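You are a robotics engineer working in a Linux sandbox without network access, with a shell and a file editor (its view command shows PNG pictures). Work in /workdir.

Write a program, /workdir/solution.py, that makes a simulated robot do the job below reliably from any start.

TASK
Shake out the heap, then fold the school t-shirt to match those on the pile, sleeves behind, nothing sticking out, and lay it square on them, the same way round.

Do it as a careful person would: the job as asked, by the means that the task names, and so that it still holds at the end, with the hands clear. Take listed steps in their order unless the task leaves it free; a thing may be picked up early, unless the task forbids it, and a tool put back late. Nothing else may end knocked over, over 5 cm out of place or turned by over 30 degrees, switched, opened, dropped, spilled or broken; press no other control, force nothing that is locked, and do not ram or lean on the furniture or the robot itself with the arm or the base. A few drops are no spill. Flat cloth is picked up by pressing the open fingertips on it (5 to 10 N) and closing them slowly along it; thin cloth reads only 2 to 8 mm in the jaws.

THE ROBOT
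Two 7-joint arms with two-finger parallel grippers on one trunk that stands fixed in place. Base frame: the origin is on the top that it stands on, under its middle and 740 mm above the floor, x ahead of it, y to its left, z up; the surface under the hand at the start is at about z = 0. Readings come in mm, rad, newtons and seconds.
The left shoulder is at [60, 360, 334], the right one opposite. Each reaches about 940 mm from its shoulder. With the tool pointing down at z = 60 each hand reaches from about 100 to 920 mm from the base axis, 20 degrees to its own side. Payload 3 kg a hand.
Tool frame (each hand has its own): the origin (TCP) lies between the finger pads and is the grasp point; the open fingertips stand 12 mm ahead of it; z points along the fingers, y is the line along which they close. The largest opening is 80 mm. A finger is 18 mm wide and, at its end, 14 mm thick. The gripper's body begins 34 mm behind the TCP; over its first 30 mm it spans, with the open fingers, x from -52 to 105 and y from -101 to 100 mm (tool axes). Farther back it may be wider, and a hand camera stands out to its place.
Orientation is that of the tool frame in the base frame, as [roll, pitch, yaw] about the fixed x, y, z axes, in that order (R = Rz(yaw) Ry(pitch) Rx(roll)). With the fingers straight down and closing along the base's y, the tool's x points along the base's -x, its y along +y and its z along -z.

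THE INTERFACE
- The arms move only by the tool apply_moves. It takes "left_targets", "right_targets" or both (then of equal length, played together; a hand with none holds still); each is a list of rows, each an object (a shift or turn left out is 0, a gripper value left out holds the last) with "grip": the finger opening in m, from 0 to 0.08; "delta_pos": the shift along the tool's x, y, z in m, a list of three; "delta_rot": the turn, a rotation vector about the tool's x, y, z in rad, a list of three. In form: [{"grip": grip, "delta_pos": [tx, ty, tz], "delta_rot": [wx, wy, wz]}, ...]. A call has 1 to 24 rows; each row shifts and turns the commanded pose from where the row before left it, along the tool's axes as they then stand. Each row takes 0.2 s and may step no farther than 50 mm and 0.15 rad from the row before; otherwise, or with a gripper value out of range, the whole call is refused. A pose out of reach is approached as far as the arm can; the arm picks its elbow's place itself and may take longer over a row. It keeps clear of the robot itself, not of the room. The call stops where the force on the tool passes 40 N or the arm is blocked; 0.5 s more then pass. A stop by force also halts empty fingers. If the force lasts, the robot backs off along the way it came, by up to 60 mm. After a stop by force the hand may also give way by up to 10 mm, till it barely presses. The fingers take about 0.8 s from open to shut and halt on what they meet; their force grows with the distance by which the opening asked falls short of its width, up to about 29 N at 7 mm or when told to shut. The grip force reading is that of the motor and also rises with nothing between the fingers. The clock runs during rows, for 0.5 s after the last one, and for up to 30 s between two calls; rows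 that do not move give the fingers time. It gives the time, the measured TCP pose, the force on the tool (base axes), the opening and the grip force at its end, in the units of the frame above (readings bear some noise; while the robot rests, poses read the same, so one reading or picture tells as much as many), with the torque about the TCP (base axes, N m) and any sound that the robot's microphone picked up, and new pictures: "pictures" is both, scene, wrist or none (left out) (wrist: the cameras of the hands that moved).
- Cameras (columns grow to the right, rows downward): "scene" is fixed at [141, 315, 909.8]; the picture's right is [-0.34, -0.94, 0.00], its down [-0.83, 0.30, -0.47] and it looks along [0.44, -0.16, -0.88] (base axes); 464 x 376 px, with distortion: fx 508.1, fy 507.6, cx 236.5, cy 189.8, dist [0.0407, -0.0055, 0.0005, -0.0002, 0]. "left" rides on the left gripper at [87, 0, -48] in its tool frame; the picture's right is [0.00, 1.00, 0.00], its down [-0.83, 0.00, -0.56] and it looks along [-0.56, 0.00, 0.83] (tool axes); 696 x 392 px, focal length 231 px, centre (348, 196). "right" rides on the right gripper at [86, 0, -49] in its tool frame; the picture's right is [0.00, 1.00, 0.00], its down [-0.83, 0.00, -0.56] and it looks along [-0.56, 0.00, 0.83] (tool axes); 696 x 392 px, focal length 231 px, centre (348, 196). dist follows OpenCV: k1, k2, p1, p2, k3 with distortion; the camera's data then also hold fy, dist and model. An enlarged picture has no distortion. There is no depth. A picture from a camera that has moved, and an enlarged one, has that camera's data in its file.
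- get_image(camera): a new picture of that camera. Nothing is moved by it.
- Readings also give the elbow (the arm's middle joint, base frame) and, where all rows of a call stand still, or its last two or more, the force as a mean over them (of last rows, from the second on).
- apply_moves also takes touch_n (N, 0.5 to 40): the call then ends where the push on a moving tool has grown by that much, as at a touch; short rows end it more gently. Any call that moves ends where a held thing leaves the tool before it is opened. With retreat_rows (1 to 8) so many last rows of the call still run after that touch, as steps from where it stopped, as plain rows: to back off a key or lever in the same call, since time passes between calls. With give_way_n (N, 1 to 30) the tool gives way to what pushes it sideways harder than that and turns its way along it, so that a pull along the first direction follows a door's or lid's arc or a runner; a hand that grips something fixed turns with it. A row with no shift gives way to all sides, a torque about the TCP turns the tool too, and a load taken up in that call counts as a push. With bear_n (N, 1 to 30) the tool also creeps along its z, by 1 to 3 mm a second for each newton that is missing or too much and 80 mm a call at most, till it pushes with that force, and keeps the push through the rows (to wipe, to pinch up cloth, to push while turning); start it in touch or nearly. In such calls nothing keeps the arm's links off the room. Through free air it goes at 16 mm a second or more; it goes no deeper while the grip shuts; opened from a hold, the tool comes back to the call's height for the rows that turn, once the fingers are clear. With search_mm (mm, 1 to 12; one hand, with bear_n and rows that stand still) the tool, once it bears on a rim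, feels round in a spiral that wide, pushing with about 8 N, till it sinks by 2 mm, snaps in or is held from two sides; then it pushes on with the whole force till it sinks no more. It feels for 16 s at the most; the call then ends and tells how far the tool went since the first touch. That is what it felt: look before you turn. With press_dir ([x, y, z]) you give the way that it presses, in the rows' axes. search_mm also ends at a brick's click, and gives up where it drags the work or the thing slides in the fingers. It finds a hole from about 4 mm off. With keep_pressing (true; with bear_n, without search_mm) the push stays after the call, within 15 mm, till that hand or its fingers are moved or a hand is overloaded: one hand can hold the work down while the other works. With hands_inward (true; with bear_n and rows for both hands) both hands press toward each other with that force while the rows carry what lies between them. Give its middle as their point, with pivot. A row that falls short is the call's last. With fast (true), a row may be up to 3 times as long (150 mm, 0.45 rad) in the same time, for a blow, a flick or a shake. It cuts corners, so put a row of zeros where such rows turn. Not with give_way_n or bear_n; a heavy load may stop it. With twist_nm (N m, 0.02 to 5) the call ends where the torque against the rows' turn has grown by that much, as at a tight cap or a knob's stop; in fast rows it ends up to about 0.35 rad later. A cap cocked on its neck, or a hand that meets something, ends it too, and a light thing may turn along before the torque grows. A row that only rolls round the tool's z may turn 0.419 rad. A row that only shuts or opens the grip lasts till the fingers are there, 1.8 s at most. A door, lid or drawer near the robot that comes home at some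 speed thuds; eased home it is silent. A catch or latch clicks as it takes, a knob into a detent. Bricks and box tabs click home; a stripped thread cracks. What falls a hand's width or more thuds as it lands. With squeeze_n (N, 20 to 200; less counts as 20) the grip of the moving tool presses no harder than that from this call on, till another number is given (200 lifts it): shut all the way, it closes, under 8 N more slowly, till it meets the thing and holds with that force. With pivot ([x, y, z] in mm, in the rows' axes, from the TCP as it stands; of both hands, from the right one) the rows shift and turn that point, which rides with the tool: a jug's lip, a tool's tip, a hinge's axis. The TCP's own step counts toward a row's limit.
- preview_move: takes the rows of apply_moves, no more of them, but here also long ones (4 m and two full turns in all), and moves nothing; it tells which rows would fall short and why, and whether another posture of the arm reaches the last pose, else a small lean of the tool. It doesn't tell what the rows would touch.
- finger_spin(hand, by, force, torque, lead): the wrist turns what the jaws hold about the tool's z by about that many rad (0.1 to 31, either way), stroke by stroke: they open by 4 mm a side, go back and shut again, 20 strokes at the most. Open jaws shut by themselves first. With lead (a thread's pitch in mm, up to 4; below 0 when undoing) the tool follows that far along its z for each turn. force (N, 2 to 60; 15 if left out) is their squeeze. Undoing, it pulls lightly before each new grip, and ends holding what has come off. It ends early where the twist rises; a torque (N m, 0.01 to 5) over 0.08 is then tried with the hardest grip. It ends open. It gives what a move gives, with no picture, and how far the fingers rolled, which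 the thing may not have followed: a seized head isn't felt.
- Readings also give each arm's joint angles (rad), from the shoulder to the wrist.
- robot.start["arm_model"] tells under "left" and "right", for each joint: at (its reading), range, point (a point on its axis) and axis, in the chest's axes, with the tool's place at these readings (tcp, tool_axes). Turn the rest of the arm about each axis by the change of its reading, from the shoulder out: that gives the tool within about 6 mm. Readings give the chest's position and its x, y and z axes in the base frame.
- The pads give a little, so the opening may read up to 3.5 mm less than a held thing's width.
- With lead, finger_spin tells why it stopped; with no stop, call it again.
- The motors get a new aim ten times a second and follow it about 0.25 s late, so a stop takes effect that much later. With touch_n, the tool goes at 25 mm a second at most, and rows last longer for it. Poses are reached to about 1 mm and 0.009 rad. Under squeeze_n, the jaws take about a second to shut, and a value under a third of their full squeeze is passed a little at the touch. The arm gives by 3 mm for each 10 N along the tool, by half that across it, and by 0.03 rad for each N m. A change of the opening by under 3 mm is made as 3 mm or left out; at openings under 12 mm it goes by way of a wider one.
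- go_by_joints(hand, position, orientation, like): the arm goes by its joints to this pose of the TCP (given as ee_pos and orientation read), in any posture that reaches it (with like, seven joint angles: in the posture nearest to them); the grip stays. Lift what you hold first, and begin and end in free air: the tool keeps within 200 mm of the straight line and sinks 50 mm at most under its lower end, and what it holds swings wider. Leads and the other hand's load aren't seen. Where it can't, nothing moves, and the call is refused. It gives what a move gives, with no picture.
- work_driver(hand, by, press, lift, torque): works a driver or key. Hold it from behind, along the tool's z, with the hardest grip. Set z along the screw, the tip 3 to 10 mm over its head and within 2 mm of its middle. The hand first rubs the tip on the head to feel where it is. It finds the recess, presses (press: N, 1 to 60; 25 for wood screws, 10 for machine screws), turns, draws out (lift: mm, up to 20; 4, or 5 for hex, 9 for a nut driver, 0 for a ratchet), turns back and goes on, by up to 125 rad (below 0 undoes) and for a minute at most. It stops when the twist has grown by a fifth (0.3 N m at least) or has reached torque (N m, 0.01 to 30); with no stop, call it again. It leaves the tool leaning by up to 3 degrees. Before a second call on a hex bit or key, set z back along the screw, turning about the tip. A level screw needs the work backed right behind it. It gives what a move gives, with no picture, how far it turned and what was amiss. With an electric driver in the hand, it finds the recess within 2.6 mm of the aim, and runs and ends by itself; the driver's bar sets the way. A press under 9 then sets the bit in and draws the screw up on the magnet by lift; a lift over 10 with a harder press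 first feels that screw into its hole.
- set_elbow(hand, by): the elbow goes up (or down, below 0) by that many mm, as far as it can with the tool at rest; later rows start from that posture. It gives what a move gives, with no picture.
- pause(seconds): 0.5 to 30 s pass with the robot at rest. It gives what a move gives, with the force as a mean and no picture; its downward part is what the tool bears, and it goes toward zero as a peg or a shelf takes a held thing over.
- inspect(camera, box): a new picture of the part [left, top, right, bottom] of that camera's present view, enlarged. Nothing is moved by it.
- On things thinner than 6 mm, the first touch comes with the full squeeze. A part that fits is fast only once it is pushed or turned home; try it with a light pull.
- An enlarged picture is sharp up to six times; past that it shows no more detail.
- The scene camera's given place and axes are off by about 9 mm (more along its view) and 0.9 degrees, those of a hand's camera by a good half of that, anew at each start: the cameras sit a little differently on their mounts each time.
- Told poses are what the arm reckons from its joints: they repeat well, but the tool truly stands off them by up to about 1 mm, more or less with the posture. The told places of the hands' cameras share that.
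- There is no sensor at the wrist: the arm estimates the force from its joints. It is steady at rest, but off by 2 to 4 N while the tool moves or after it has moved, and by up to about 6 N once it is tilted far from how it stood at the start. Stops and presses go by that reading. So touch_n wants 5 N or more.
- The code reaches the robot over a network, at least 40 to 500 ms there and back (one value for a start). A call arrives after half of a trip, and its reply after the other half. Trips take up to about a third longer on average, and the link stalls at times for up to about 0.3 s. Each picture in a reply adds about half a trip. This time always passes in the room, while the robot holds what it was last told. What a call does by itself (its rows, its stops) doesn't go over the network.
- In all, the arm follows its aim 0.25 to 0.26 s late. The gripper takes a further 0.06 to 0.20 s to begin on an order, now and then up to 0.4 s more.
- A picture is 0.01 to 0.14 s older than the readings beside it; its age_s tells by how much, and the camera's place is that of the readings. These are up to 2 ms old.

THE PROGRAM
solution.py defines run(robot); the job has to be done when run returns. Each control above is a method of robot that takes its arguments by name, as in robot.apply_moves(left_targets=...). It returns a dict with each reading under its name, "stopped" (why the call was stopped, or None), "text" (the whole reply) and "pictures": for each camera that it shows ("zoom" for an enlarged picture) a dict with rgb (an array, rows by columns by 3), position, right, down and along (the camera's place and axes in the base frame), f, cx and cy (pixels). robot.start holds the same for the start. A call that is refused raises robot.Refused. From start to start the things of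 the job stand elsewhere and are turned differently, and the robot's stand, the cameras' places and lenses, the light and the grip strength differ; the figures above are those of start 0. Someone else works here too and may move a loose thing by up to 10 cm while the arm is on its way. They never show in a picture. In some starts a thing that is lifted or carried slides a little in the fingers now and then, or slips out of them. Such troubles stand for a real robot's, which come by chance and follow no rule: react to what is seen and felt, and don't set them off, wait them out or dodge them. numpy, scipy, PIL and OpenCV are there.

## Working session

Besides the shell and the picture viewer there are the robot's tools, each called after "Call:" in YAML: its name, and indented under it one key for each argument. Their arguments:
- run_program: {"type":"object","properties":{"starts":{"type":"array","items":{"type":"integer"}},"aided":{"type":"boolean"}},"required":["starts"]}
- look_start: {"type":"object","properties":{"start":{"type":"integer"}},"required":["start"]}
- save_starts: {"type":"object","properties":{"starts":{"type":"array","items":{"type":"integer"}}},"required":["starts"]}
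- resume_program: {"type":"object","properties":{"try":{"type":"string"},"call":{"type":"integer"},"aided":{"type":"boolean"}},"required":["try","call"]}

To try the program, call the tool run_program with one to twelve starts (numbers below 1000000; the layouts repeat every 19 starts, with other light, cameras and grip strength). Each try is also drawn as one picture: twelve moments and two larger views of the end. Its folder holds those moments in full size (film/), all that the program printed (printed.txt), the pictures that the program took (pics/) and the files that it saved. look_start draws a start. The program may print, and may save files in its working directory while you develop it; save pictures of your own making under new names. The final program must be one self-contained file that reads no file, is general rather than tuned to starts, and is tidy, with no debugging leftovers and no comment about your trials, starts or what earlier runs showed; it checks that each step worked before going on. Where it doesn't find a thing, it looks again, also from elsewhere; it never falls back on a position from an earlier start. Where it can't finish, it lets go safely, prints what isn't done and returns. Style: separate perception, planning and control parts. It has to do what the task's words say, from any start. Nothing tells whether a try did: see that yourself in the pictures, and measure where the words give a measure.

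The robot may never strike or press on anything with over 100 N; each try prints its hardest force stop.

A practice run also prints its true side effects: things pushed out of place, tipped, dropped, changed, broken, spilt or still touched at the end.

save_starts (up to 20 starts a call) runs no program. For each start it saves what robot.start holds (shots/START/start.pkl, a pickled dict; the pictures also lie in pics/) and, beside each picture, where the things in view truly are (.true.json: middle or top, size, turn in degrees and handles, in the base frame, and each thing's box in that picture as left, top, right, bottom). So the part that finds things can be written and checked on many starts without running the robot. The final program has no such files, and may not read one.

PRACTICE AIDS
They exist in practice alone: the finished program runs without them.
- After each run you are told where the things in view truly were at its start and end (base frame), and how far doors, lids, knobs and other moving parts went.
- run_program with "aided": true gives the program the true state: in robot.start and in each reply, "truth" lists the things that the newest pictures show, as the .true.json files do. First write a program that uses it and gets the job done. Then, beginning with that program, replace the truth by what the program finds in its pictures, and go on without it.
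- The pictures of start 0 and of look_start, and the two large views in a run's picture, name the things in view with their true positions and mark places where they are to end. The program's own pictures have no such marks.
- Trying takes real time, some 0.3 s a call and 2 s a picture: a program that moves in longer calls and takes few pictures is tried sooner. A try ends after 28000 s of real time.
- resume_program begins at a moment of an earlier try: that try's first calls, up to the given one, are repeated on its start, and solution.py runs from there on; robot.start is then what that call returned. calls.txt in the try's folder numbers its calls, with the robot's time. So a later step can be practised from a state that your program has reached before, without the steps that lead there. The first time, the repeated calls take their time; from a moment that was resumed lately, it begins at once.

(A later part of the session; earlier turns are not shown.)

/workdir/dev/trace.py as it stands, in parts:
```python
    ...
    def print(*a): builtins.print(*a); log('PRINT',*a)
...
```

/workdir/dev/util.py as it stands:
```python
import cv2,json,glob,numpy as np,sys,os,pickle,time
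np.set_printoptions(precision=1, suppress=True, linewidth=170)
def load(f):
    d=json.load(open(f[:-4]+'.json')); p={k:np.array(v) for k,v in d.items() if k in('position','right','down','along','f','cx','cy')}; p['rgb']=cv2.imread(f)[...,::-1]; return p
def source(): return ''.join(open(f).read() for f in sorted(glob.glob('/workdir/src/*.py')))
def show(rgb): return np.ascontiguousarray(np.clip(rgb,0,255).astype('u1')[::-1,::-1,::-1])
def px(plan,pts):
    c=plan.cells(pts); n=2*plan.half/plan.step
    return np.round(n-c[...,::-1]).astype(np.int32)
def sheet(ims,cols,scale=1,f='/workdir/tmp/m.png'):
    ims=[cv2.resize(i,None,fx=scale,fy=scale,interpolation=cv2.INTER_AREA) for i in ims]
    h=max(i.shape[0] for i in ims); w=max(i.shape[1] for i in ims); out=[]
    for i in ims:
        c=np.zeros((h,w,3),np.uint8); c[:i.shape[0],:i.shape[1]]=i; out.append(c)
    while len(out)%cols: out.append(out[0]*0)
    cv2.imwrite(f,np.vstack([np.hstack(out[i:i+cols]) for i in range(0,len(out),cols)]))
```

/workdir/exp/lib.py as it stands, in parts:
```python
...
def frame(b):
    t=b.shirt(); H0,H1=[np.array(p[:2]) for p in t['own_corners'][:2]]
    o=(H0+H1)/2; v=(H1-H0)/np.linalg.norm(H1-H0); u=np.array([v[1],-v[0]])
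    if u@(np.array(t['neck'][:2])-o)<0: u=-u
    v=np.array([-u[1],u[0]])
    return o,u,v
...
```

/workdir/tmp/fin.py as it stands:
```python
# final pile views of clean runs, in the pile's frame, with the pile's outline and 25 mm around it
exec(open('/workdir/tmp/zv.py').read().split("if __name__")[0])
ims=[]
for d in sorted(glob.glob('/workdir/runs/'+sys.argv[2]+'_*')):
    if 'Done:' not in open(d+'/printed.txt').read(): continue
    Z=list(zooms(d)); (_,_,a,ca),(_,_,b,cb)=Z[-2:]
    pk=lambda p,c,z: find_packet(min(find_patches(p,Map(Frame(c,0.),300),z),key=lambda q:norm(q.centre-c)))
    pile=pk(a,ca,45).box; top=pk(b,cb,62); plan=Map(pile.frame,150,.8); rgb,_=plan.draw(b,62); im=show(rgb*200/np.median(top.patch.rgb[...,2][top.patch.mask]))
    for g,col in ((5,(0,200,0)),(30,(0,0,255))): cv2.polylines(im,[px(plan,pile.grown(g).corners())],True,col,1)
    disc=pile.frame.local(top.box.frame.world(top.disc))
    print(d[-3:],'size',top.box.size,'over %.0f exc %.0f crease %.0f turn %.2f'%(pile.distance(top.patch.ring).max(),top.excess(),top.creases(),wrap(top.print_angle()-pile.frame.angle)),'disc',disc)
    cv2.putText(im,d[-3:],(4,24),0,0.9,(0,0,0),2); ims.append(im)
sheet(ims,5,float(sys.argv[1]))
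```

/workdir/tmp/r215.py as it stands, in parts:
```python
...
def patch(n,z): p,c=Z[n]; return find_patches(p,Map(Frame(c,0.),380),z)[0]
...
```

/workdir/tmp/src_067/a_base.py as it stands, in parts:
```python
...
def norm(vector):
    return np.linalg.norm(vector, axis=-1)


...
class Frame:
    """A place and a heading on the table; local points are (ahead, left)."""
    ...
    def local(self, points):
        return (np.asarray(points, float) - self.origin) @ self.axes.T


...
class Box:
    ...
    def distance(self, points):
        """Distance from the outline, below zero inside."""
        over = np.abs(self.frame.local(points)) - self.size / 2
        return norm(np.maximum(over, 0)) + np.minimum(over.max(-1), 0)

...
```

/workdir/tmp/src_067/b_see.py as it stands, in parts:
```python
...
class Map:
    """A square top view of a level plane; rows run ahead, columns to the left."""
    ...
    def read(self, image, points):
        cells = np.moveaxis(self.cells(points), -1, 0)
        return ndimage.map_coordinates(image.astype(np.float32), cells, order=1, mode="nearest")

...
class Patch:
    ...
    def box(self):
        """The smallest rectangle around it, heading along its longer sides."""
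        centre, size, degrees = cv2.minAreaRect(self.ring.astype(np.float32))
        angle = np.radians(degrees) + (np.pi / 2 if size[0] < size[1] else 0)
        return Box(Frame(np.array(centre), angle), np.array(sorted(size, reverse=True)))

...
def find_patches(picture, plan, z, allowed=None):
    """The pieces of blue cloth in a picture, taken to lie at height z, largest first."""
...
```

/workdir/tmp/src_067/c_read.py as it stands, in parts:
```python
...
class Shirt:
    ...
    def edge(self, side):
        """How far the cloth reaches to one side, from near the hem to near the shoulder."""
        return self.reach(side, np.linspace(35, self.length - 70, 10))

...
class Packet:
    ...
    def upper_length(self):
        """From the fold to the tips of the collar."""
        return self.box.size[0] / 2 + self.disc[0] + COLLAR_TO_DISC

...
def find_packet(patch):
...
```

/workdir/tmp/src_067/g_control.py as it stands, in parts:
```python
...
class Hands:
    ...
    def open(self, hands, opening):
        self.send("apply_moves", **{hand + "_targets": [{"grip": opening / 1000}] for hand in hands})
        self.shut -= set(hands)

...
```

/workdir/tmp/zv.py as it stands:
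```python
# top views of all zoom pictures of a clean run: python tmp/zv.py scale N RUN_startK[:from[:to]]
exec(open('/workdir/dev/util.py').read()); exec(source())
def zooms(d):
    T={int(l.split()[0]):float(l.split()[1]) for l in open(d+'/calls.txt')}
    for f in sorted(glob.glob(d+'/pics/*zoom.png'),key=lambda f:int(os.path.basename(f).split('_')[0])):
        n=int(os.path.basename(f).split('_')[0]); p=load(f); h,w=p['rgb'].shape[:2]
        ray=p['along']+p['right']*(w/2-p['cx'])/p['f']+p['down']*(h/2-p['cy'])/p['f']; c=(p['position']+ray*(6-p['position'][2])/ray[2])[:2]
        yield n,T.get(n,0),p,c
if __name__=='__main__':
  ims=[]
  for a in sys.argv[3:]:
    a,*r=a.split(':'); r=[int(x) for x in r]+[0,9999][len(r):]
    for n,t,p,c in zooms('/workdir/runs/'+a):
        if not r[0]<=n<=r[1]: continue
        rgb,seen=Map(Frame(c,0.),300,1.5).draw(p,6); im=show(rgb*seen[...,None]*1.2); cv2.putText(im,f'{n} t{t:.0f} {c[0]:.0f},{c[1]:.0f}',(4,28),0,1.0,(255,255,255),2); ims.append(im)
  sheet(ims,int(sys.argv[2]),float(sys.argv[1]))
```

Call:
run_program:
  starts: [228,230,232,234,235,236,237,238,240,241,244,245]

```text
start 228: the program ran to its end; ended at 617 s after 273 calls; force stops 1, the hardest at 40 N; side effects: none; picture: runs/067_start228/film.png
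truly, at the start (base frame, mm): blue school t-shirt middle [548.0, 330.0, 32.0], its own corners (two of the hem, then the upper outer ends) [[473.0, 358.0, 1.0], [543.0, 336.0, 1.0], [553.0, 220.0, 1.0], [528.0, 423.0, 1.0]], the middle of its top edge [615.0, 276.0, 5.0], 21% lying open; dial middle [800.0, -140.0, 208.0], turned to 0.0 degrees (shut 0.0, open 355.0); kitchen timer middle [800.0, -140.0, 177.0], turned 0.0 degrees
truly, at the end (base frame, mm): blue school t-shirt middle [316.0, -463.0, 63.0], its own corners (two of the hem, then the upper outer ends) [[411.0, -437.0, 60.0], [394.0, -510.0, 60.0], [335.0, -529.0, 65.0], [326.0, -494.0, 71.0]], the middle of its top edge [426.0, -471.0, 51.0], 28% lying open; folded school t-shirt middle [316.0, -461.0, 39.0], turned -98.0 degrees; folded school t-shirt middle [315.0, -463.0, 18.0], turned -101.0 degrees; laundry board middle [314.0, -458.0, 4.0], turned -100.0 degrees
truly, parts that move: dial turns from 0 (shut) to 355 (open) degrees: 0 at the start, 0 to 0 on the way, 0 at the end; gadget drawer slides from 0 (shut) to 390 (open) mm: 0 at the start, 0 to 0 on the way, 0 at the end
Beginning anew: too long or too short
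Done: the shirt lies folded on the pile.

start 230: the program ran to its end; ended at 287 s after 123 calls; force stops 0; side effects: none; picture: runs/067_start230/film.png
truly, at the start (base frame, mm): blue school t-shirt middle [411.0, 501.0, 32.0], its own corners (two of the hem, then the upper outer ends) [[340.0, 465.0, 1.0], [403.0, 501.0, 1.0], [496.0, 430.0, 1.0], [330.0, 549.0, 1.0]], the middle of its top edge [497.0, 514.0, 5.0], 20% lying open; dial middle [750.0, 10.0, 208.0], turned to 0.0 degrees (shut 0.0, open 355.0); kitchen timer middle [750.0, 10.0, 177.0], turned 0.0 degrees; kitchen scale middle [780.0, -250.0, 169.0], turned 0.0 degrees
truly, at the end (base frame, mm): blue school t-shirt middle [306.0, -315.0, 62.0], its own corners (two of the hem, then the upper outer ends) [[414.0, -275.0, 71.0], [376.0, -367.0, 57.0], [319.0, -413.0, 62.0], [281.0, -307.0, 55.0]], the middle of its top edge [415.0, -339.0, 52.0], 28% lying open
truly, parts that move: dial turns from 0 (shut) to 355 (open) degrees: 0 at the start, 0 to 0 on the way, 0 at the end; kitchen scale tare button slides from 0 (shut) to 2 (open) mm: -0 at the start, -0 to -0 on the way, -0 at the end; gadget drawer slides from 0 (shut) to 390 (open) mm: 0 at the start, 0 to 0 on the way, 0 at the end; tub drawer slides from 0 (shut) to 390 (open) mm: 0 at the start, 0 to 0 on the way, 0 at the end
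Done: the shirt lies folded on the pile.

start 232: the program ran to its end; ended at 320 s after 144 calls; force stops 0; side effects: none; picture: runs/067_start232/film.png
truly, at the start (base frame, mm): blue school t-shirt middle [471.0, 475.0, 32.0], its own corners (two of the hem, then the upper outer ends) [[393.0, 460.0, 1.0], [464.0, 478.0, 1.0], [534.0, 385.0, 1.0], [406.0, 544.0, 1.0]], the middle of its top edge [557.0, 465.0, 5.0], 21% lying open; dial middle [750.0, 10.0, 208.0], turned to 0.0 degrees (shut 0.0, open 355.0); kitchen timer middle [750.0, 10.0, 177.0], turned 0.0 degrees; empty can middle [920.0, 50.0, 219.0], turned 0.0 degrees
truly, at the end (base frame, mm): blue school t-shirt middle [288.0, -294.0, 64.0], its own corners (two of the hem, then the upper outer ends) [[367.0, -211.0, 59.0], [383.0, -278.0, 64.0], [246.0, -367.0, 59.0], [268.0, -201.0, 58.0]], the middle of its top edge [398.0, -265.0, 55.0], 28% lying open
truly, parts that move: dial turns from 0 (shut) to 355 (open) degrees: 0 at the start, 0 to 0 on the way, 0 at the end; gadget drawer slides from 0 (shut) to 390 (open) mm: 0 at the start, 0 to 0 on the way, 0 at the end; tub drawer slides from 0 (shut) to 390 (open) mm: 0 at the start, 0 to 0 on the way, 0 at the end
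Done: the shirt lies folded on the pile.

start 234: the program ran to its end; ended at 253 s after 117 calls; force stops 0; side effects: none; picture: runs/067_start234/film.png
truly, at the start (base frame, mm): blue school t-shirt middle [551.0, 421.0, 32.0], its own corners (two of the hem, then the upper outer ends) [[474.0, 437.0, 1.0], [546.0, 426.0, 1.0], [574.0, 313.0, 1.0], [518.0, 509.0, 1.0]], the middle of its top edge [627.0, 378.0, 5.0], 21% lying open; dial middle [800.0, -90.0, 208.0], turned to 0.0 degrees (shut 0.0, open 355.0); kitchen timer middle [800.0, -90.0, 177.0], turned 0.0 degrees
truly, at the end (base frame, mm): blue school t-shirt middle [347.0, -396.0, 63.0], its own corners (two of the hem, then the upper outer ends) [[427.0, -331.0, 59.0], [442.0, -428.0, 60.0], [376.0, -376.0, 62.0], [304.0, -305.0, 56.0]], the middle of its top edge [445.0, -353.0, 57.0], 28% lying open; folded school t-shirt middle [353.0, -395.0, 39.0], turned -77.0 degrees
truly, parts that move: dial turns from 0 (shut) to 355 (open) degrees: 0 at the start, 0 to 0 on the way, 0 at the end; gadget drawer slides from 0 (shut) to 390 (open) mm: 0 at the start, 0 to 0 on the way, 0 at the end
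Done: the shirt lies folded on the pile.

start 235: the program ran to its end; ended at 618 s after 295 calls; force stops 1, the hardest at 40 N; side effects: none; picture: runs/067_start235/film.png
truly, at the start (base frame, mm): blue school t-shirt middle [474.0, 452.0, 32.0], its own corners (two of the hem, then the upper outer ends) [[396.0, 439.0, 1.0], [467.0, 455.0, 1.0], [533.0, 358.0, 1.0], [412.0, 523.0, 1.0]], the middle of its top edge [560.0, 437.0, 5.0], 20% lying open; dial middle [750.0, -40.0, 208.0], turned to 0.0 degrees (shut 0.0, open 355.0); kitchen timer middle [750.0, -40.0, 177.0], turned 0.0 degrees; empty can middle [920.0, 0.0, 219.0], turned 0.0 degrees
truly, at the end (base frame, mm): blue school t-shirt middle [301.0, -328.0, 64.0], its own corners (two of the hem, then the upper outer ends) [[399.0, -248.0, 64.0], [414.0, -346.0, 60.0], [286.0, -394.0, 63.0], [266.0, -259.0, 62.0]], the middle of its top edge [400.0, -322.0, 72.0], 28% lying open
truly, parts that move: dial turns from 0 (shut) to 355 (open) degrees: 0 at the start, 0 to 0 on the way, 0 at the end; kitchen scale tare button slides from 0 (shut) to 2 (open) mm: -0 at the start, -0 to -0 on the way, -0 at the end; gadget drawer slides from 0 (shut) to 390 (open) mm: 0 at the start, 0 to 0 on the way, 0 at the end; tub drawer slides from 0 (shut) to 390 (open) mm: 0 at the start, 0 to 0 on the way, 0 at the end
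Beginning anew: creased
Looking again: no cloth between the fingers
Looking again: no cloth between the fingers
Done: the shirt lies folded on the pile.

start 236: the program ran to its end; ended at 1075 s after 462 calls; force stops 1, the hardest at 40 N; side effects: none; picture: runs/067_start236/film.png
truly, at the start (base frame, mm): blue school t-shirt middle [502.0, 271.0, 32.0], its own corners (two of the hem, then the upper outer ends) [[423.0, 277.0, 1.0], [496.0, 275.0, 1.0], [538.0, 166.0, 1.0], [459.0, 354.0, 1.0]], the middle of its top edge [582.0, 237.0, 5.0], 21% lying open; dial middle [750.0, -190.0, 208.0], turned to 0.0 degrees (shut 0.0, open 355.0); kitchen timer middle [750.0, -190.0, 177.0], turned 0.0 degrees; empty can middle [920.0, -150.0, 219.0], turned 0.0 degrees
truly, at the end (base frame, mm): blue school t-shirt middle [306.0, -485.0, 63.0], its own corners (two of the hem, then the upper outer ends) [[378.0, -407.0, 54.0], [406.0, -484.0, 56.0], [312.0, -476.0, 55.0], [307.0, -422.0, 59.0]], the middle of its top edge [409.0, -448.0, 51.0], 28% lying open; folded school t-shirt middle [306.0, -486.0, 39.0], turned -64.0 degrees; folded school t-shirt middle [303.0, -486.0, 18.0], turned -67.0 degrees; laundry board middle [302.0, -485.0, 4.0], turned -65.0 degrees
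truly, parts that move: dial turns from 0 (shut) to 355 (open) degrees: 0 at the start, 0 to 0 on the way, 0 at the end; kitchen scale tare button slides from 0 (shut) to 2 (open) mm: -0 at the start, -0 to -0 on the way, -0 at the end; gadget drawer slides from 0 (shut) to 390 (open) mm: 0 at the start, 0 to 0 on the way, 0 at the end; tub drawer slides from 0 (shut) to 390 (open) mm: 0 at the start, 0 to 0 on the way, 0 at the end
Beginning anew: too wide or too narrow
Looking again: no cloth between the fingers
Beginning anew: too long or too short, collar off the middle
Done: the shirt lies folded on the pile.

start 237: the program ran to its end; ended at 340 s after 149 calls; force stops 1, the hardest at 40 N; side effects: none; picture: runs/067_start237/film.png
truly, at the start (base frame, mm): blue school t-shirt middle [543.0, 379.0, 32.0], its own corners (two of the hem, then the upper outer ends) [[465.0, 365.0, 1.0], [536.0, 381.0, 1.0], [603.0, 286.0, 1.0], [480.0, 449.0, 1.0]], the middle of its top edge [629.0, 366.0, 5.0], 21% lying open; dial middle [800.0, -90.0, 208.0], turned to 0.0 degrees (shut 0.0, open 355.0); kitchen timer middle [800.0, -90.0, 177.0], turned 0.0 degrees
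truly, at the end (base frame, mm): blue school t-shirt middle [324.0, -366.0, 63.0], its own corners (two of the hem, then the upper outer ends) [[424.0, -318.0, 58.0], [413.0, -407.0, 58.0], [312.0, -447.0, 66.0], [356.0, -300.0, 59.0]], the middle of its top edge [434.0, -361.0, 51.0], 27% lying open; folded school t-shirt middle [337.0, -365.0, 39.0], turned -91.0 degrees
truly, parts that move: dial turns from 0 (shut) to 355 (open) degrees: 0 at the start, 0 to 0 on the way, 0 at the end; gadget drawer slides from 0 (shut) to 390 (open) mm: 0 at the start, 0 to 0 on the way, 0 at the end
Done: the shirt lies folded on the pile.

start 238: the program ran to its end; ended at 2637 s after 1056 calls; force stops 0; side effects: none; picture: runs/067_start238/film.png
truly, at the start (base frame, mm): blue school t-shirt middle [490.0, 439.0, 32.0], its own corners (two of the hem, then the upper outer ends) [[414.0, 462.0, 1.0], [485.0, 444.0, 1.0], [502.0, 329.0, 1.0], [465.0, 530.0, 1.0]], the middle of its top edge [561.0, 388.0, 5.0], 21% lying open; dial middle [800.0, -40.0, 208.0], turned to 0.0 degrees (shut 0.0, open 355.0); kitchen timer middle [800.0, -40.0, 177.0], turned 0.0 degrees; empty can middle [970.0, 0.0, 219.0], turned 0.0 degrees; kitchen scale middle [830.0, -300.0, 169.0], turned 0.0 degrees
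truly, at the end (base frame, mm): blue school t-shirt middle [323.0, -320.0, 64.0], its own corners (two of the hem, then the upper outer ends) [[418.0, -281.0, 60.0], [424.0, -361.0, 60.0], [346.0, -370.0, 59.0], [317.0, -248.0, 71.0]], the middle of its top edge [426.0, -327.0, 54.0], 27% lying open
truly, parts that move: dial turns from 0 (shut) to 355 (open) degrees: 0 at the start, 0 to 0 on the way, 0 at the end; gadget drawer slides from 0 (shut) to 390 (open) mm: 0 at the start, 0 to 0 on the way, 0 at the end; tub drawer slides from 0 (shut) to 390 (open) mm: 0 at the start, 0 to 0 on the way, 0 at the end
Beginning anew: collar off the middle, creased
Beginning anew: collar off the middle
Beginning anew: too long or too short, creased
Beginning anew: collar off the middle
Done: the shirt lies folded on the pile.

start 240: the program ran to its end; ended at 2358 s after 950 calls; force stops 2, the hardest at 40 N; side effects: none; picture: runs/067_start240/film.png
truly, at the start (base frame, mm): blue school t-shirt middle [495.0, 309.0, 32.0], its own corners (two of the hem, then the upper outer ends) [[416.0, 304.0, 1.0], [488.0, 313.0, 1.0], [545.0, 211.0, 1.0], [439.0, 385.0, 1.0]], the middle of its top edge [579.0, 287.0, 5.0], 20% lying open; dial middle [750.0, -190.0, 208.0], turned to 0.0 degrees (shut 0.0, open 355.0); kitchen timer middle [750.0, -190.0, 177.0], turned 0.0 degrees; empty can middle [920.0, -150.0, 219.0], turned 0.0 degrees
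truly, at the end (base frame, mm): blue school t-shirt middle [298.0, -496.0, 63.0], its own corners (two of the hem, then the upper outer ends) [[403.0, -459.0, 58.0], [366.0, -544.0, 59.0], [321.0, -579.0, 60.0], [318.0, -421.0, 61.0]], the middle of its top edge [403.0, -523.0, 55.0], 28% lying open; folded school t-shirt middle [302.0, -493.0, 39.0], turned -99.0 degrees; folded school t-shirt middle [300.0, -494.0, 18.0], turned -102.0 degrees; laundry board middle [300.0, -489.0, 4.0], turned -101.0 degrees
truly, parts that move: dial turns from 0 (shut) to 355 (open) degrees: 0 at the start, 0 to 0 on the way, 0 at the end; gadget drawer slides from 0 (shut) to 390 (open) mm: 0 at the start, 0 to 0 on the way, 0 at the end; tub drawer slides from 0 (shut) to 390 (open) mm: 0 at the start, 0 to 0 on the way, 0 at the end
Beginning anew: too wide or too narrow, collar off the middle
Beginning anew: too long or too short, collar off the middle
Beginning anew: creased
Looking again: no cloth between the fingers
Beginning anew: too long or too short
Beginning anew: too wide or too narrow, something sticks out
Beginning anew: too long or too short
Done: the shirt lies folded on the pile.

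start 241: the program ran to its end; ended at 794 s after 290 calls; force stops 0; side effects: none; picture: runs/067_start241/film.png
truly, at the start (base frame, mm): blue school t-shirt middle [479.0, 457.0, 32.0], its own corners (two of the hem, then the upper outer ends) [[400.0, 466.0, 1.0], [473.0, 461.0, 1.0], [510.0, 351.0, 1.0], [438.0, 542.0, 1.0]], the middle of its top edge [557.0, 420.0, 5.0], 20% lying open; dial middle [750.0, -40.0, 208.0], turned to 0.0 degrees (shut 0.0, open 355.0); kitchen timer middle [750.0, -40.0, 177.0], turned 0.0 degrees; empty can middle [920.0, 0.0, 219.0], turned 0.0 degrees
truly, at the end (base frame, mm): blue school t-shirt middle [298.0, -345.0, 63.0], its own corners (two of the hem, then the upper outer ends) [[385.0, -345.0, 64.0], [371.0, -408.0, 59.0], [303.0, -351.0, 55.0], [330.0, -290.0, 63.0]], the middle of its top edge [396.0, -374.0, 51.0], 27% lying open
truly, parts that move: dial turns from 0 (shut) to 355 (open) degrees: 0 at the start, 0 to 0 on the way, 0 at the end; kitchen scale tare button slides from 0 (shut) to 2 (open) mm: -0 at the start, -0 to -0 on the way, -0 at the end; gadget drawer slides from 0 (shut) to 390 (open) mm: 0 at the start, 0 to 0 on the way, 0 at the end; tub drawer slides from 0 (shut) to 390 (open) mm: 0 at the start, 0 to 0 on the way, 0 at the end
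Beginning anew: too long or too short
Done: the shirt lies folded on the pile.

start 244: the program ran to its end; ended at 1122 s after 470 calls; force stops 0; side effects: none; picture: runs/067_start244/film.png
truly, at the start (base frame, mm): blue school t-shirt middle [557.0, 304.0, 32.0], its own corners (two of the hem, then the upper outer ends) [[478.0, 316.0, 1.0], [551.0, 309.0, 1.0], [585.0, 198.0, 1.0], [519.0, 391.0, 1.0]], the middle of its top edge [634.0, 265.0, 5.0], 21% lying open; dial middle [800.0, -140.0, 208.0], turned to 0.0 degrees (shut 0.0, open 355.0); kitchen timer middle [800.0, -140.0, 177.0], turned 0.0 degrees
truly, at the end (base frame, mm): blue school t-shirt middle [306.0, -461.0, 64.0], its own corners (two of the hem, then the upper outer ends) [[408.0, -435.0, 60.0], [372.0, -517.0, 72.0], [352.0, -530.0, 61.0], [327.0, -393.0, 59.0]], the middle of its top edge [417.0, -466.0, 51.0], 28% lying open; folded school t-shirt middle [315.0, -460.0, 39.0], turned -97.0 degrees; folded school t-shirt middle [313.0, -463.0, 18.0], turned -100.0 degrees; laundry board middle [313.0, -457.0, 4.0], turned -99.0 degrees
truly, parts that move: dial turns from 0 (shut) to 355 (open) degrees: 0 at the start, 0 to 0 on the way, 0 at the end; gadget drawer slides from 0 (shut) to 390 (open) mm: 0 at the start, 0 to 0 on the way, 0 at the end
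Beginning anew: too wide or too narrow, something sticks out
Looking again: no cloth between the fingers
Done: the shirt lies folded on the pile.

start 245: the program ran to its end; ended at 2574 s after 1117 calls; force stops 0; side effects: none; picture: runs/067_start245/film.png
truly, at the start (base frame, mm): blue school t-shirt middle [490.0, 254.0, 32.0], its own corners (two of the hem, then the upper outer ends) [[416.0, 283.0, 1.0], [485.0, 260.0, 1.0], [493.0, 144.0, 1.0], [472.0, 347.0, 1.0]], the middle of its top edge [556.0, 198.0, 5.0], 20% lying open; dial middle [750.0, -190.0, 208.0], turned to 0.0 degrees (shut 0.0, open 355.0); kitchen timer middle [750.0, -190.0, 177.0], turned 0.0 degrees
truly, at the end (base frame, mm): blue school t-shirt middle [266.0, -528.0, 64.0], its own corners (two of the hem, then the upper outer ends) [[356.0, -485.0, 69.0], [350.0, -573.0, 65.0], [291.0, -587.0, 62.0], [282.0, -574.0, 74.0]], the middle of its top edge [364.0, -533.0, 51.0], 26% lying open; folded school t-shirt middle [265.0, -524.0, 39.0], turned -97.0 degrees; folded school t-shirt middle [264.0, -527.0, 18.0], turned -100.0 degrees; laundry board middle [263.0, -520.0, 4.0], turned -99.0 degrees
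truly, parts that move: dial turns from 0 (shut) to 355 (open) degrees: 0 at the start, 0 to 0 on the way, 0 at the end; gadget drawer slides from 0 (shut) to 390 (open) mm: 0 at the start, 0 to 0 on the way, 0 at the end; tub drawer slides from 0 (shut) to 390 (open) mm: 0 at the start, 0 to 0 on the way, 0 at the end
Beginning anew: too long or too short
Beginning anew: too wide or too narrow
Beginning anew: too long or too short
Looking again: no cloth between the fingers
Beginning anew: too wide or too narrow
Looking again: no cloth between the fingers
Beginning anew: too wide or too narrow, something sticks out
Beginning anew: over the pile's edge, something sticks out
Done: the shirt lies folded on the pile.
```

```bash
cd /workdir; python tmp/fin.py 1 067
```

```text
228 size [217.3 190.3] over 15 exc 4 crease 51 turn 0.04 disc [ 7.6 -0.5]
230 size [214.9 203.1] over 17 exc 5 crease 28 turn 0.06 disc [ -7.6 -12.7]
232 size [210.9 208.9] over 23 exc 7 crease 69 turn -0.04 disc [-8.4 -0.6]
234 size [212.7 199.3] over 17 exc 8 crease 67 turn 0.04 disc [-6.3 -2.9]
235 size [209.6 199.4] over 18 exc 3 crease 27 turn -0.02 disc [-16.4 -14.8]
236 size [217.4 196.7] over 15 exc 6 crease 0 turn -0.11 disc [-5.3 -2.4]
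237 size [217.6 191.1] over 13 exc 4 crease 68 turn -0.01 disc [-15.   -1.7]
238 size [217.6 189.9] over 14 exc 3 crease 401 turn 0.09 disc [ 4.  -3.2]
240 size [218.3 197.5] over 18 exc 4 crease 412 turn 0.04 disc [  3.6 -10.9]
241 size [212.8 191.3] over 11 exc 6 crease 242 turn -0.01 disc [ 1.3 -3.1]
244 size [213.5 191.1] over 12 exc 5 crease 187 turn 0.04 disc [-4.3  5.3]
245 size [219.9 185.7] over 13 exc 7 crease 37 turn -0.04 disc [ 0.1 -2. ]
```

View /workdir/tmp/m.png

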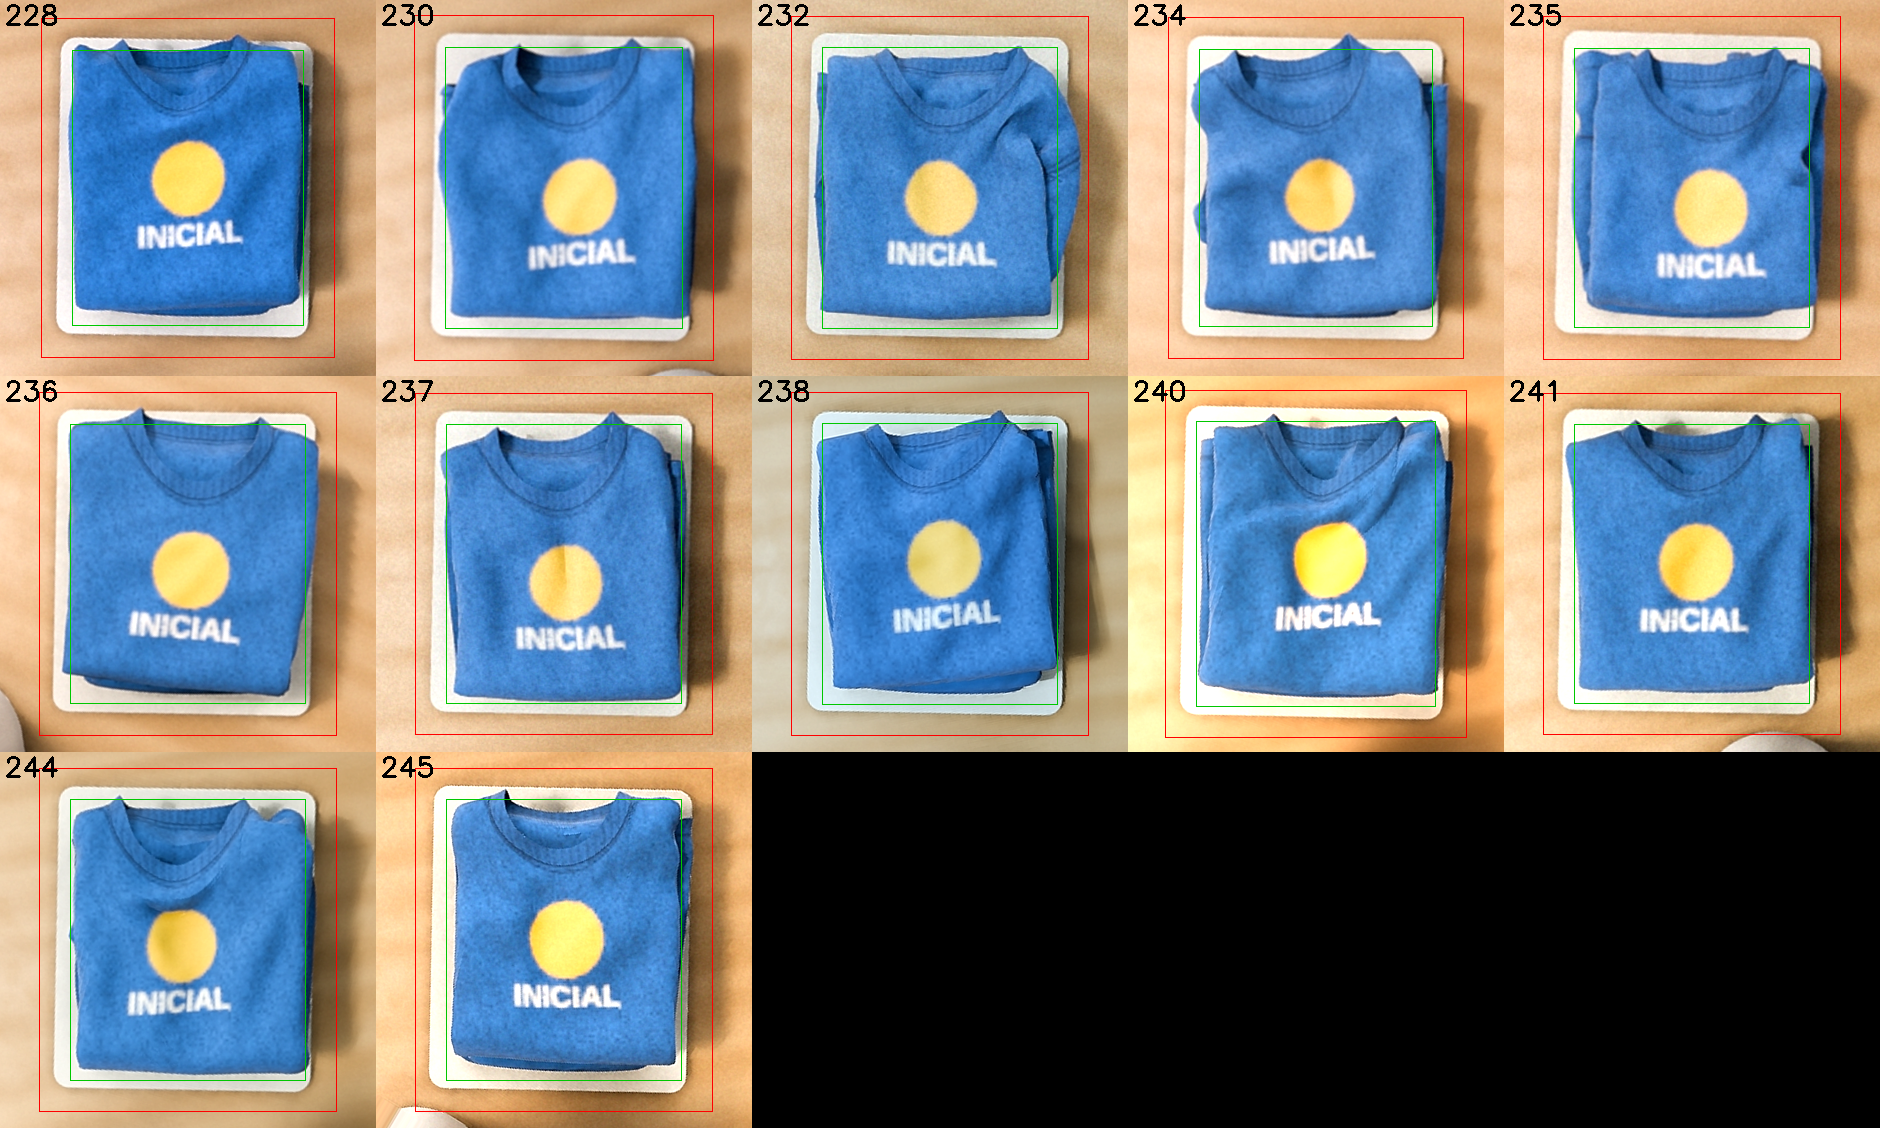

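```bash
cd /workdir; cat tmp/rej.py; time python tmp/rej.py 0.6 067 bad | cut -c1-200
```

```text
# flat, strip, packet of clean runs
exec(open('/workdir/tmp/zv.py').read().split("if __name__")[0])
ims=[]
for d in sorted(glob.glob('/workdir/runs/'+sys.argv[2]+'_*')):
    Z=list(zooms(d)); T=[z for z in Z if z[3][1]>-200]
    for i,(n,t,p,c) in enumerate(T):
        if i<4 or p['f']<330: continue
        P=find_patches(p,Map(Frame(c,0.),220),10); q=P and P[0].area<50000 and find_packet(P[0])
        if not q or q.box.size[0]<170: continue
        f=q.faults(np.array([226,188.]))
        if bool(f)!=(sys.argv[3]=='bad'): continue
        row=[]
        for (m,_,pp,cc),w in ((T[i-3],250),(T[i-1],130),(T[i],130)):
            rgb,_=Map(Frame(cc,q.box.frame.angle),250,1.).draw(pp,8); row.append(show(rgb*190/np.median(P[0].rgb[...,2][P[0].mask]))[:,250-w:250+w])
        im=np.concatenate(row,1).copy(); cv2.putText(im,f'{d[-3:]}/{n} {q.box.size} up{q.upper_length():.0f} ex{q.excess():.0f} y{q.disc[1]:.0f} cr{q.creases():.0f}',(4,24),0,0.9,(0,0,0),2); ims.append(im)
sheet(ims,3,float(sys.argv[1]))
real	0m19.251s
user	0m19.521s
sys	0m1.031s
```

View /workdir/tmp/m.png

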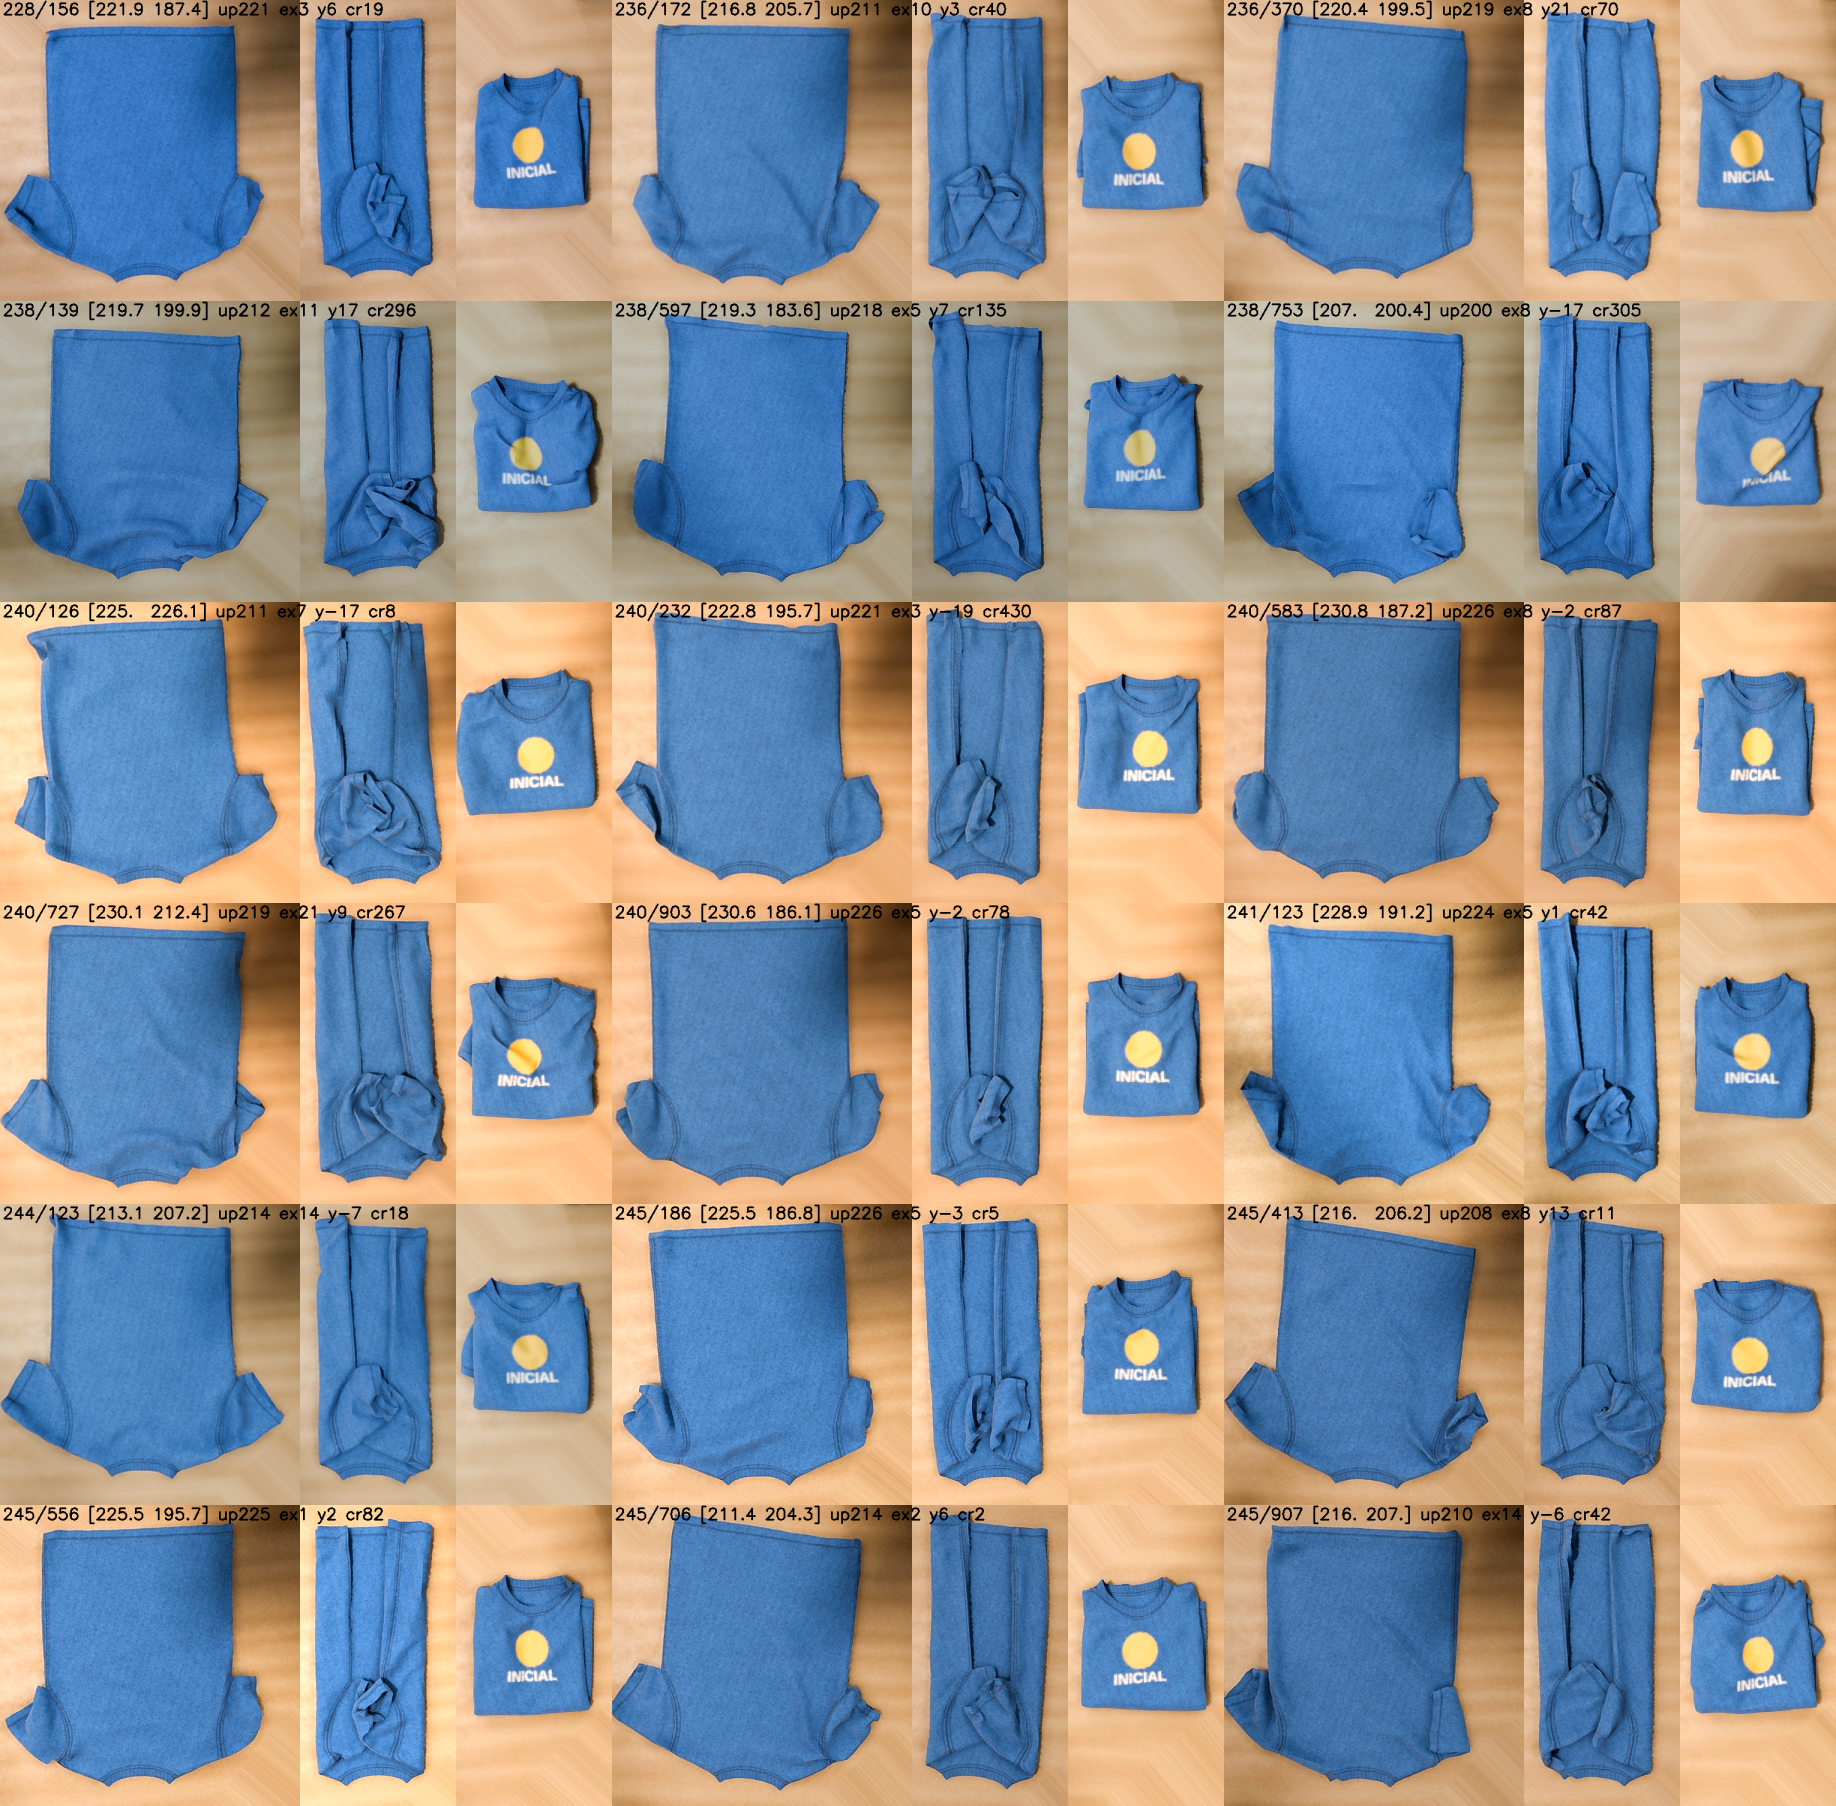

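```bash
cd /workdir; cat > tmp/ups.py <<'E'
exec(open('/workdir/tmp/zv.py').read().split("if __name__")[0])
def bulge(q,pc):
    ring,half=q.box.frame.local(q.patch.ring),q.box.size/2
    edges=[(way,ring[(ring@way>0.5*half@np.abs(way))&(np.abs(ring@way[::-1])<0.85*half@np.abs(way[::-1]))]) for way in np.array([(0,1),(0,-1),(-1,0)])]
    return max((ring@way).max()-np.percentile(edge@way,pc) for way,edge in edges)
U=[]
for d in sorted(glob.glob('/workdir/runs/06[57]_*')):
    Z=list(zooms(d)); T=[z for z in Z if z[3][1]>-200]; out=[]
    for i,(n,t,p,c) in enumerate(T):
        if i<4 or p['f']<330: continue
        P=find_patches(p,Map(Frame(c,0.),220),10); q=P and P[0].area<50000 and find_packet(P[0])
        if not q or q.box.size[0]<170: continue
        out.append(f'[up{q.upper_length():.0f} L{q.box.size[0]:.0f} w{q.box.size[1]:.0f} b{bulge(q,20):.0f}]'); U.append((q.upper_length(),q.box.size[1]))
    s=''
    if 'Done:' in open(d+'/printed.txt').read():
        (_,_,a,ca),(_,_,b,cb)=Z[-2:]
        pk=lambda p,c,z: find_packet(min(find_patches(p,Map(Frame(c,0.),300),z),key=lambda q:norm(q.centre-c)))
        pile=pk(a,ca,45).box; top=pk(b,cb,62); r=pile.frame.local(top.patch.ring)
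        s=f'PILE w{top.box.size[1]:.0f} b20 {bulge(top,20):.0f} b10 {bulge(top,10):.0f} over {pile.distance(top.patch.ring).max():.0f} yext {r[:,1].min():.0f} {r[:,1].max():.0f} |'
    print(d[-12:-9],d[-3:],s,*out)
U=np.array(U); print(len(U),U.mean(0),U.std(0),np.sort(U[:,0]).round(),np.sort(U[:,1]).round())
E
time python tmp/ups.py
```

```text
065 209 PILE w186 b20 7 b10 8 over 8 yext -97 92 | [up211 L216 w199 b9] [up214 L216 w181 b5]
065 211 PILE w202 b20 10 b10 17 over 16 yext -104 102 | [up205 L211 w197 b8]
065 212 PILE w197 b20 12 b10 13 over 17 yext -106 103 | [up215 L213 w188 b6]
065 213 PILE w189 b20 6 b10 7 over 8 yext -97 96 | [up212 L221 w188 b7] [up210 L215 w193 b24] [up212 L214 w210 b30] [up212 L214 w210 b30] [up213 L220 w186 b4]
065 214 PILE w195 b20 11 b10 13 over 14 yext -99 103 | [up210 L211 w184 b4]
065 215  [up224 L229 w195 b16] [up207 L206 w199 b13]
065 217 PILE w190 b20 3 b10 4 over 11 yext -102 90 | [up222 L224 w188 b5]
065 221 PILE w203 b20 13 b10 17 over 19 yext -103 109 | [up220 L223 w200 b9]
065 223 PILE w198 b20 4 b10 4 over 12 yext -102 98 | [up205 L213 w208 b14] [up212 L215 w190 b5]
065 224 PILE w193 b20 6 b10 7 over 16 yext -105 96 | [up207 L213 w194 b4]
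065 226  [up217 L220 w186 b9] [up209 L212 w189 b5] [up219 L223 w193 b8] [up224 L231 w200 b13]
065 227 PILE w189 b20 15 b10 17 over 14 yext -98 95 | [up218 L222 w186 b17] [up219 L224 w182 b9]
067 228 PILE w190 b20 6 b10 8 over 15 yext -97 95 | [up221 L222 w187 b6] [up215 L213 w185 b9]
067 230 PILE w203 b20 10 b10 10 over 17 yext -106 100 | [up211 L218 w194 b5]
067 232 PILE w209 b20 16 b10 20 over 23 yext -112 100 | [up210 L217 w199 b12]
067 234 PILE w199 b20 11 b10 13 over 17 yext -105 99 | [up208 L213 w198 b14]
067 235 PILE w199 b20 6 b10 10 over 18 yext -107 95 | [up207 L214 w195 b5] [up198 L217 w193 b5]
067 236 PILE w197 b20 8 b10 10 over 15 yext -104 100 | [up211 L217 w206 b11] [up219 L220 w200 b15] [up209 L218 w192 b5]
067 237 PILE w191 b20 8 b10 8 over 13 yext -98 97 | [up210 L220 w188 b6]
067 238 PILE w190 b20 8 b10 10 over 14 yext -96 99 | [up212 L220 w200 b16] [up216 L209 w187 b7] [up218 L219 w184 b9] [up200 L207 w200 b11] [up216 L217 w187 b4]
067 240 PILE w197 b20 5 b10 6 over 18 yext -108 93 | [up211 L225 w226 b14] [up221 L223 w196 b7] [up215 L221 w194 b4] [up226 L231 w187 b9] [up219 L230 w212 b23] [up226 L231 w186 b6] [up217 L222 w195 b6]
067 241 PILE w191 b20 7 b10 8 over 11 yext -97 100 | [up224 L229 w191 b8] [up216 L212 w185 b7]
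067 244 PILE w191 b20 6 b10 7 over 12 yext -101 94 | [up214 L213 w207 b21] [up214 L219 w191 b5]
067 245 PILE w186 b20 8 b10 8 over 13 yext -102 90 | [up226 L225 w187 b7] [up208 L216 w206 b9] [up225 L226 w196 b6] [up214 L211 w204 b5] [up210 L216 w207 b22] [up213 L219 w198 b10] [up209 L213 w181 b4]
57 [214.1 194.6] [6.3 9.1] [198. 200. 205. 205. 207. 207. 207. 208. 208. 209. 209. 209. 210. 210. 210. 210. 210. 211. 211. 211. 211. 212. 212. 212. 212. 212. 213. 213. 214. 214. 214. 214. 215.
 215. 215. 216. 216. 216. 217. 217. 218. 218. 219. 219. 219. 219. 220. 221. 221. 222. 224. 224. 224. 225. 226. 226. 226.] [181. 181. 182. 184. 184. 185. 185. 186. 186. 186. 186. 187. 187. 187. 187. 187. 188. 188. 188. 188. 189. 190. 191. 191. 192. 193. 193. 193. 194. 194. 194. 195. 195.
 195. 196. 196. 197. 198. 198. 199. 199. 199. 200. 200. 200. 200. 200. 204. 206. 206. 207. 207. 208. 210. 210. 212. 226.]
real	0m32.607s
user	0m31.400s
sys	0m1.868s
```

```bash
cd /workdir; for r in 065 067; do for d in runs/${r}_start*; do echo $d $(stat -c '%y' $d/film.png | cut -c12-19) $(stat -c '%y' $d/printed.txt | cut -c12-19) $(tail -1 $d/calls.txt | cut -d' ' -f1-3) $(ls $d/pics/*.png | wc -l); done; done; ls -l --time-style=full-iso runs/067_start238/pics/*zoom.png | awk '{print $7,$9}' | sort | sed -n '1p;20p;40p;60p;80p'
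```

```text
runs/065_start209 00:00:00 10:59:36 239 566.1 s 52
runs/065_start211 00:00:00 10:51:12 121 291.0 s 33
runs/065_start212 00:00:00 10:51:01 123 306.0 s 33
runs/065_start213 00:00:00 11:50:07 793 1982.0 s 144
runs/065_start214 00:00:00 10:52:10 147 338.3 s 37
runs/065_start215 00:00:00 11:52:53 897 2138.4 s 159
runs/065_start217 00:00:00 10:56:02 188 440.8 s 43
runs/065_start221 00:00:00 10:52:20 154 339.8 s 37
runs/065_start223 00:00:00 10:57:35 216 511.0 s 48
runs/065_start224 00:00:00 10:49:34 126 285.9 s 33
runs/065_start226 00:00:00 11:51:41 851 2141.0 s 146
runs/065_start227 00:00:00 11:01:57 264 630.7 s 56
runs/067_start228 00:00:00 12:44:00 273 616.8 s 58
runs/067_start230 00:00:00 12:27:05 123 286.6 s 33
runs/067_start232 00:00:00 12:29:13 144 319.8 s 37
runs/067_start234 00:00:00 12:25:11 117 253.4 s 33
runs/067_start235 00:00:00 12:46:07 295 617.9 s 59
runs/067_start236 00:00:00 13:05:19 462 1075.1 s 87
runs/067_start237 00:00:00 12:29:05 148 339.8 s 37
runs/067_start238 00:00:00 14:11:13 1055 2636.6 s 180
runs/067_start240 00:00:00 13:52:02 950 2358.1 s 172
runs/067_start241 00:00:00 12:53:45 290 793.7 s 60
runs/067_start244 00:00:00 13:04:11 470 1121.8 s 89
runs/067_start245 00:00:00 14:09:19 1117 2574.4 s 187
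00:00:00.000000000 runs/067_start238/pics/025_zoom.png
00:00:00.000000000 runs/067_start238/pics/139_zoom.png
00:00:00.000000000 runs/067_start238/pics/421_zoom.png
00:00:00.000000000 runs/067_start238/pics/689_zoom.png
00:00:00.000000000 runs/067_start238/pics/958_zoom.png
```

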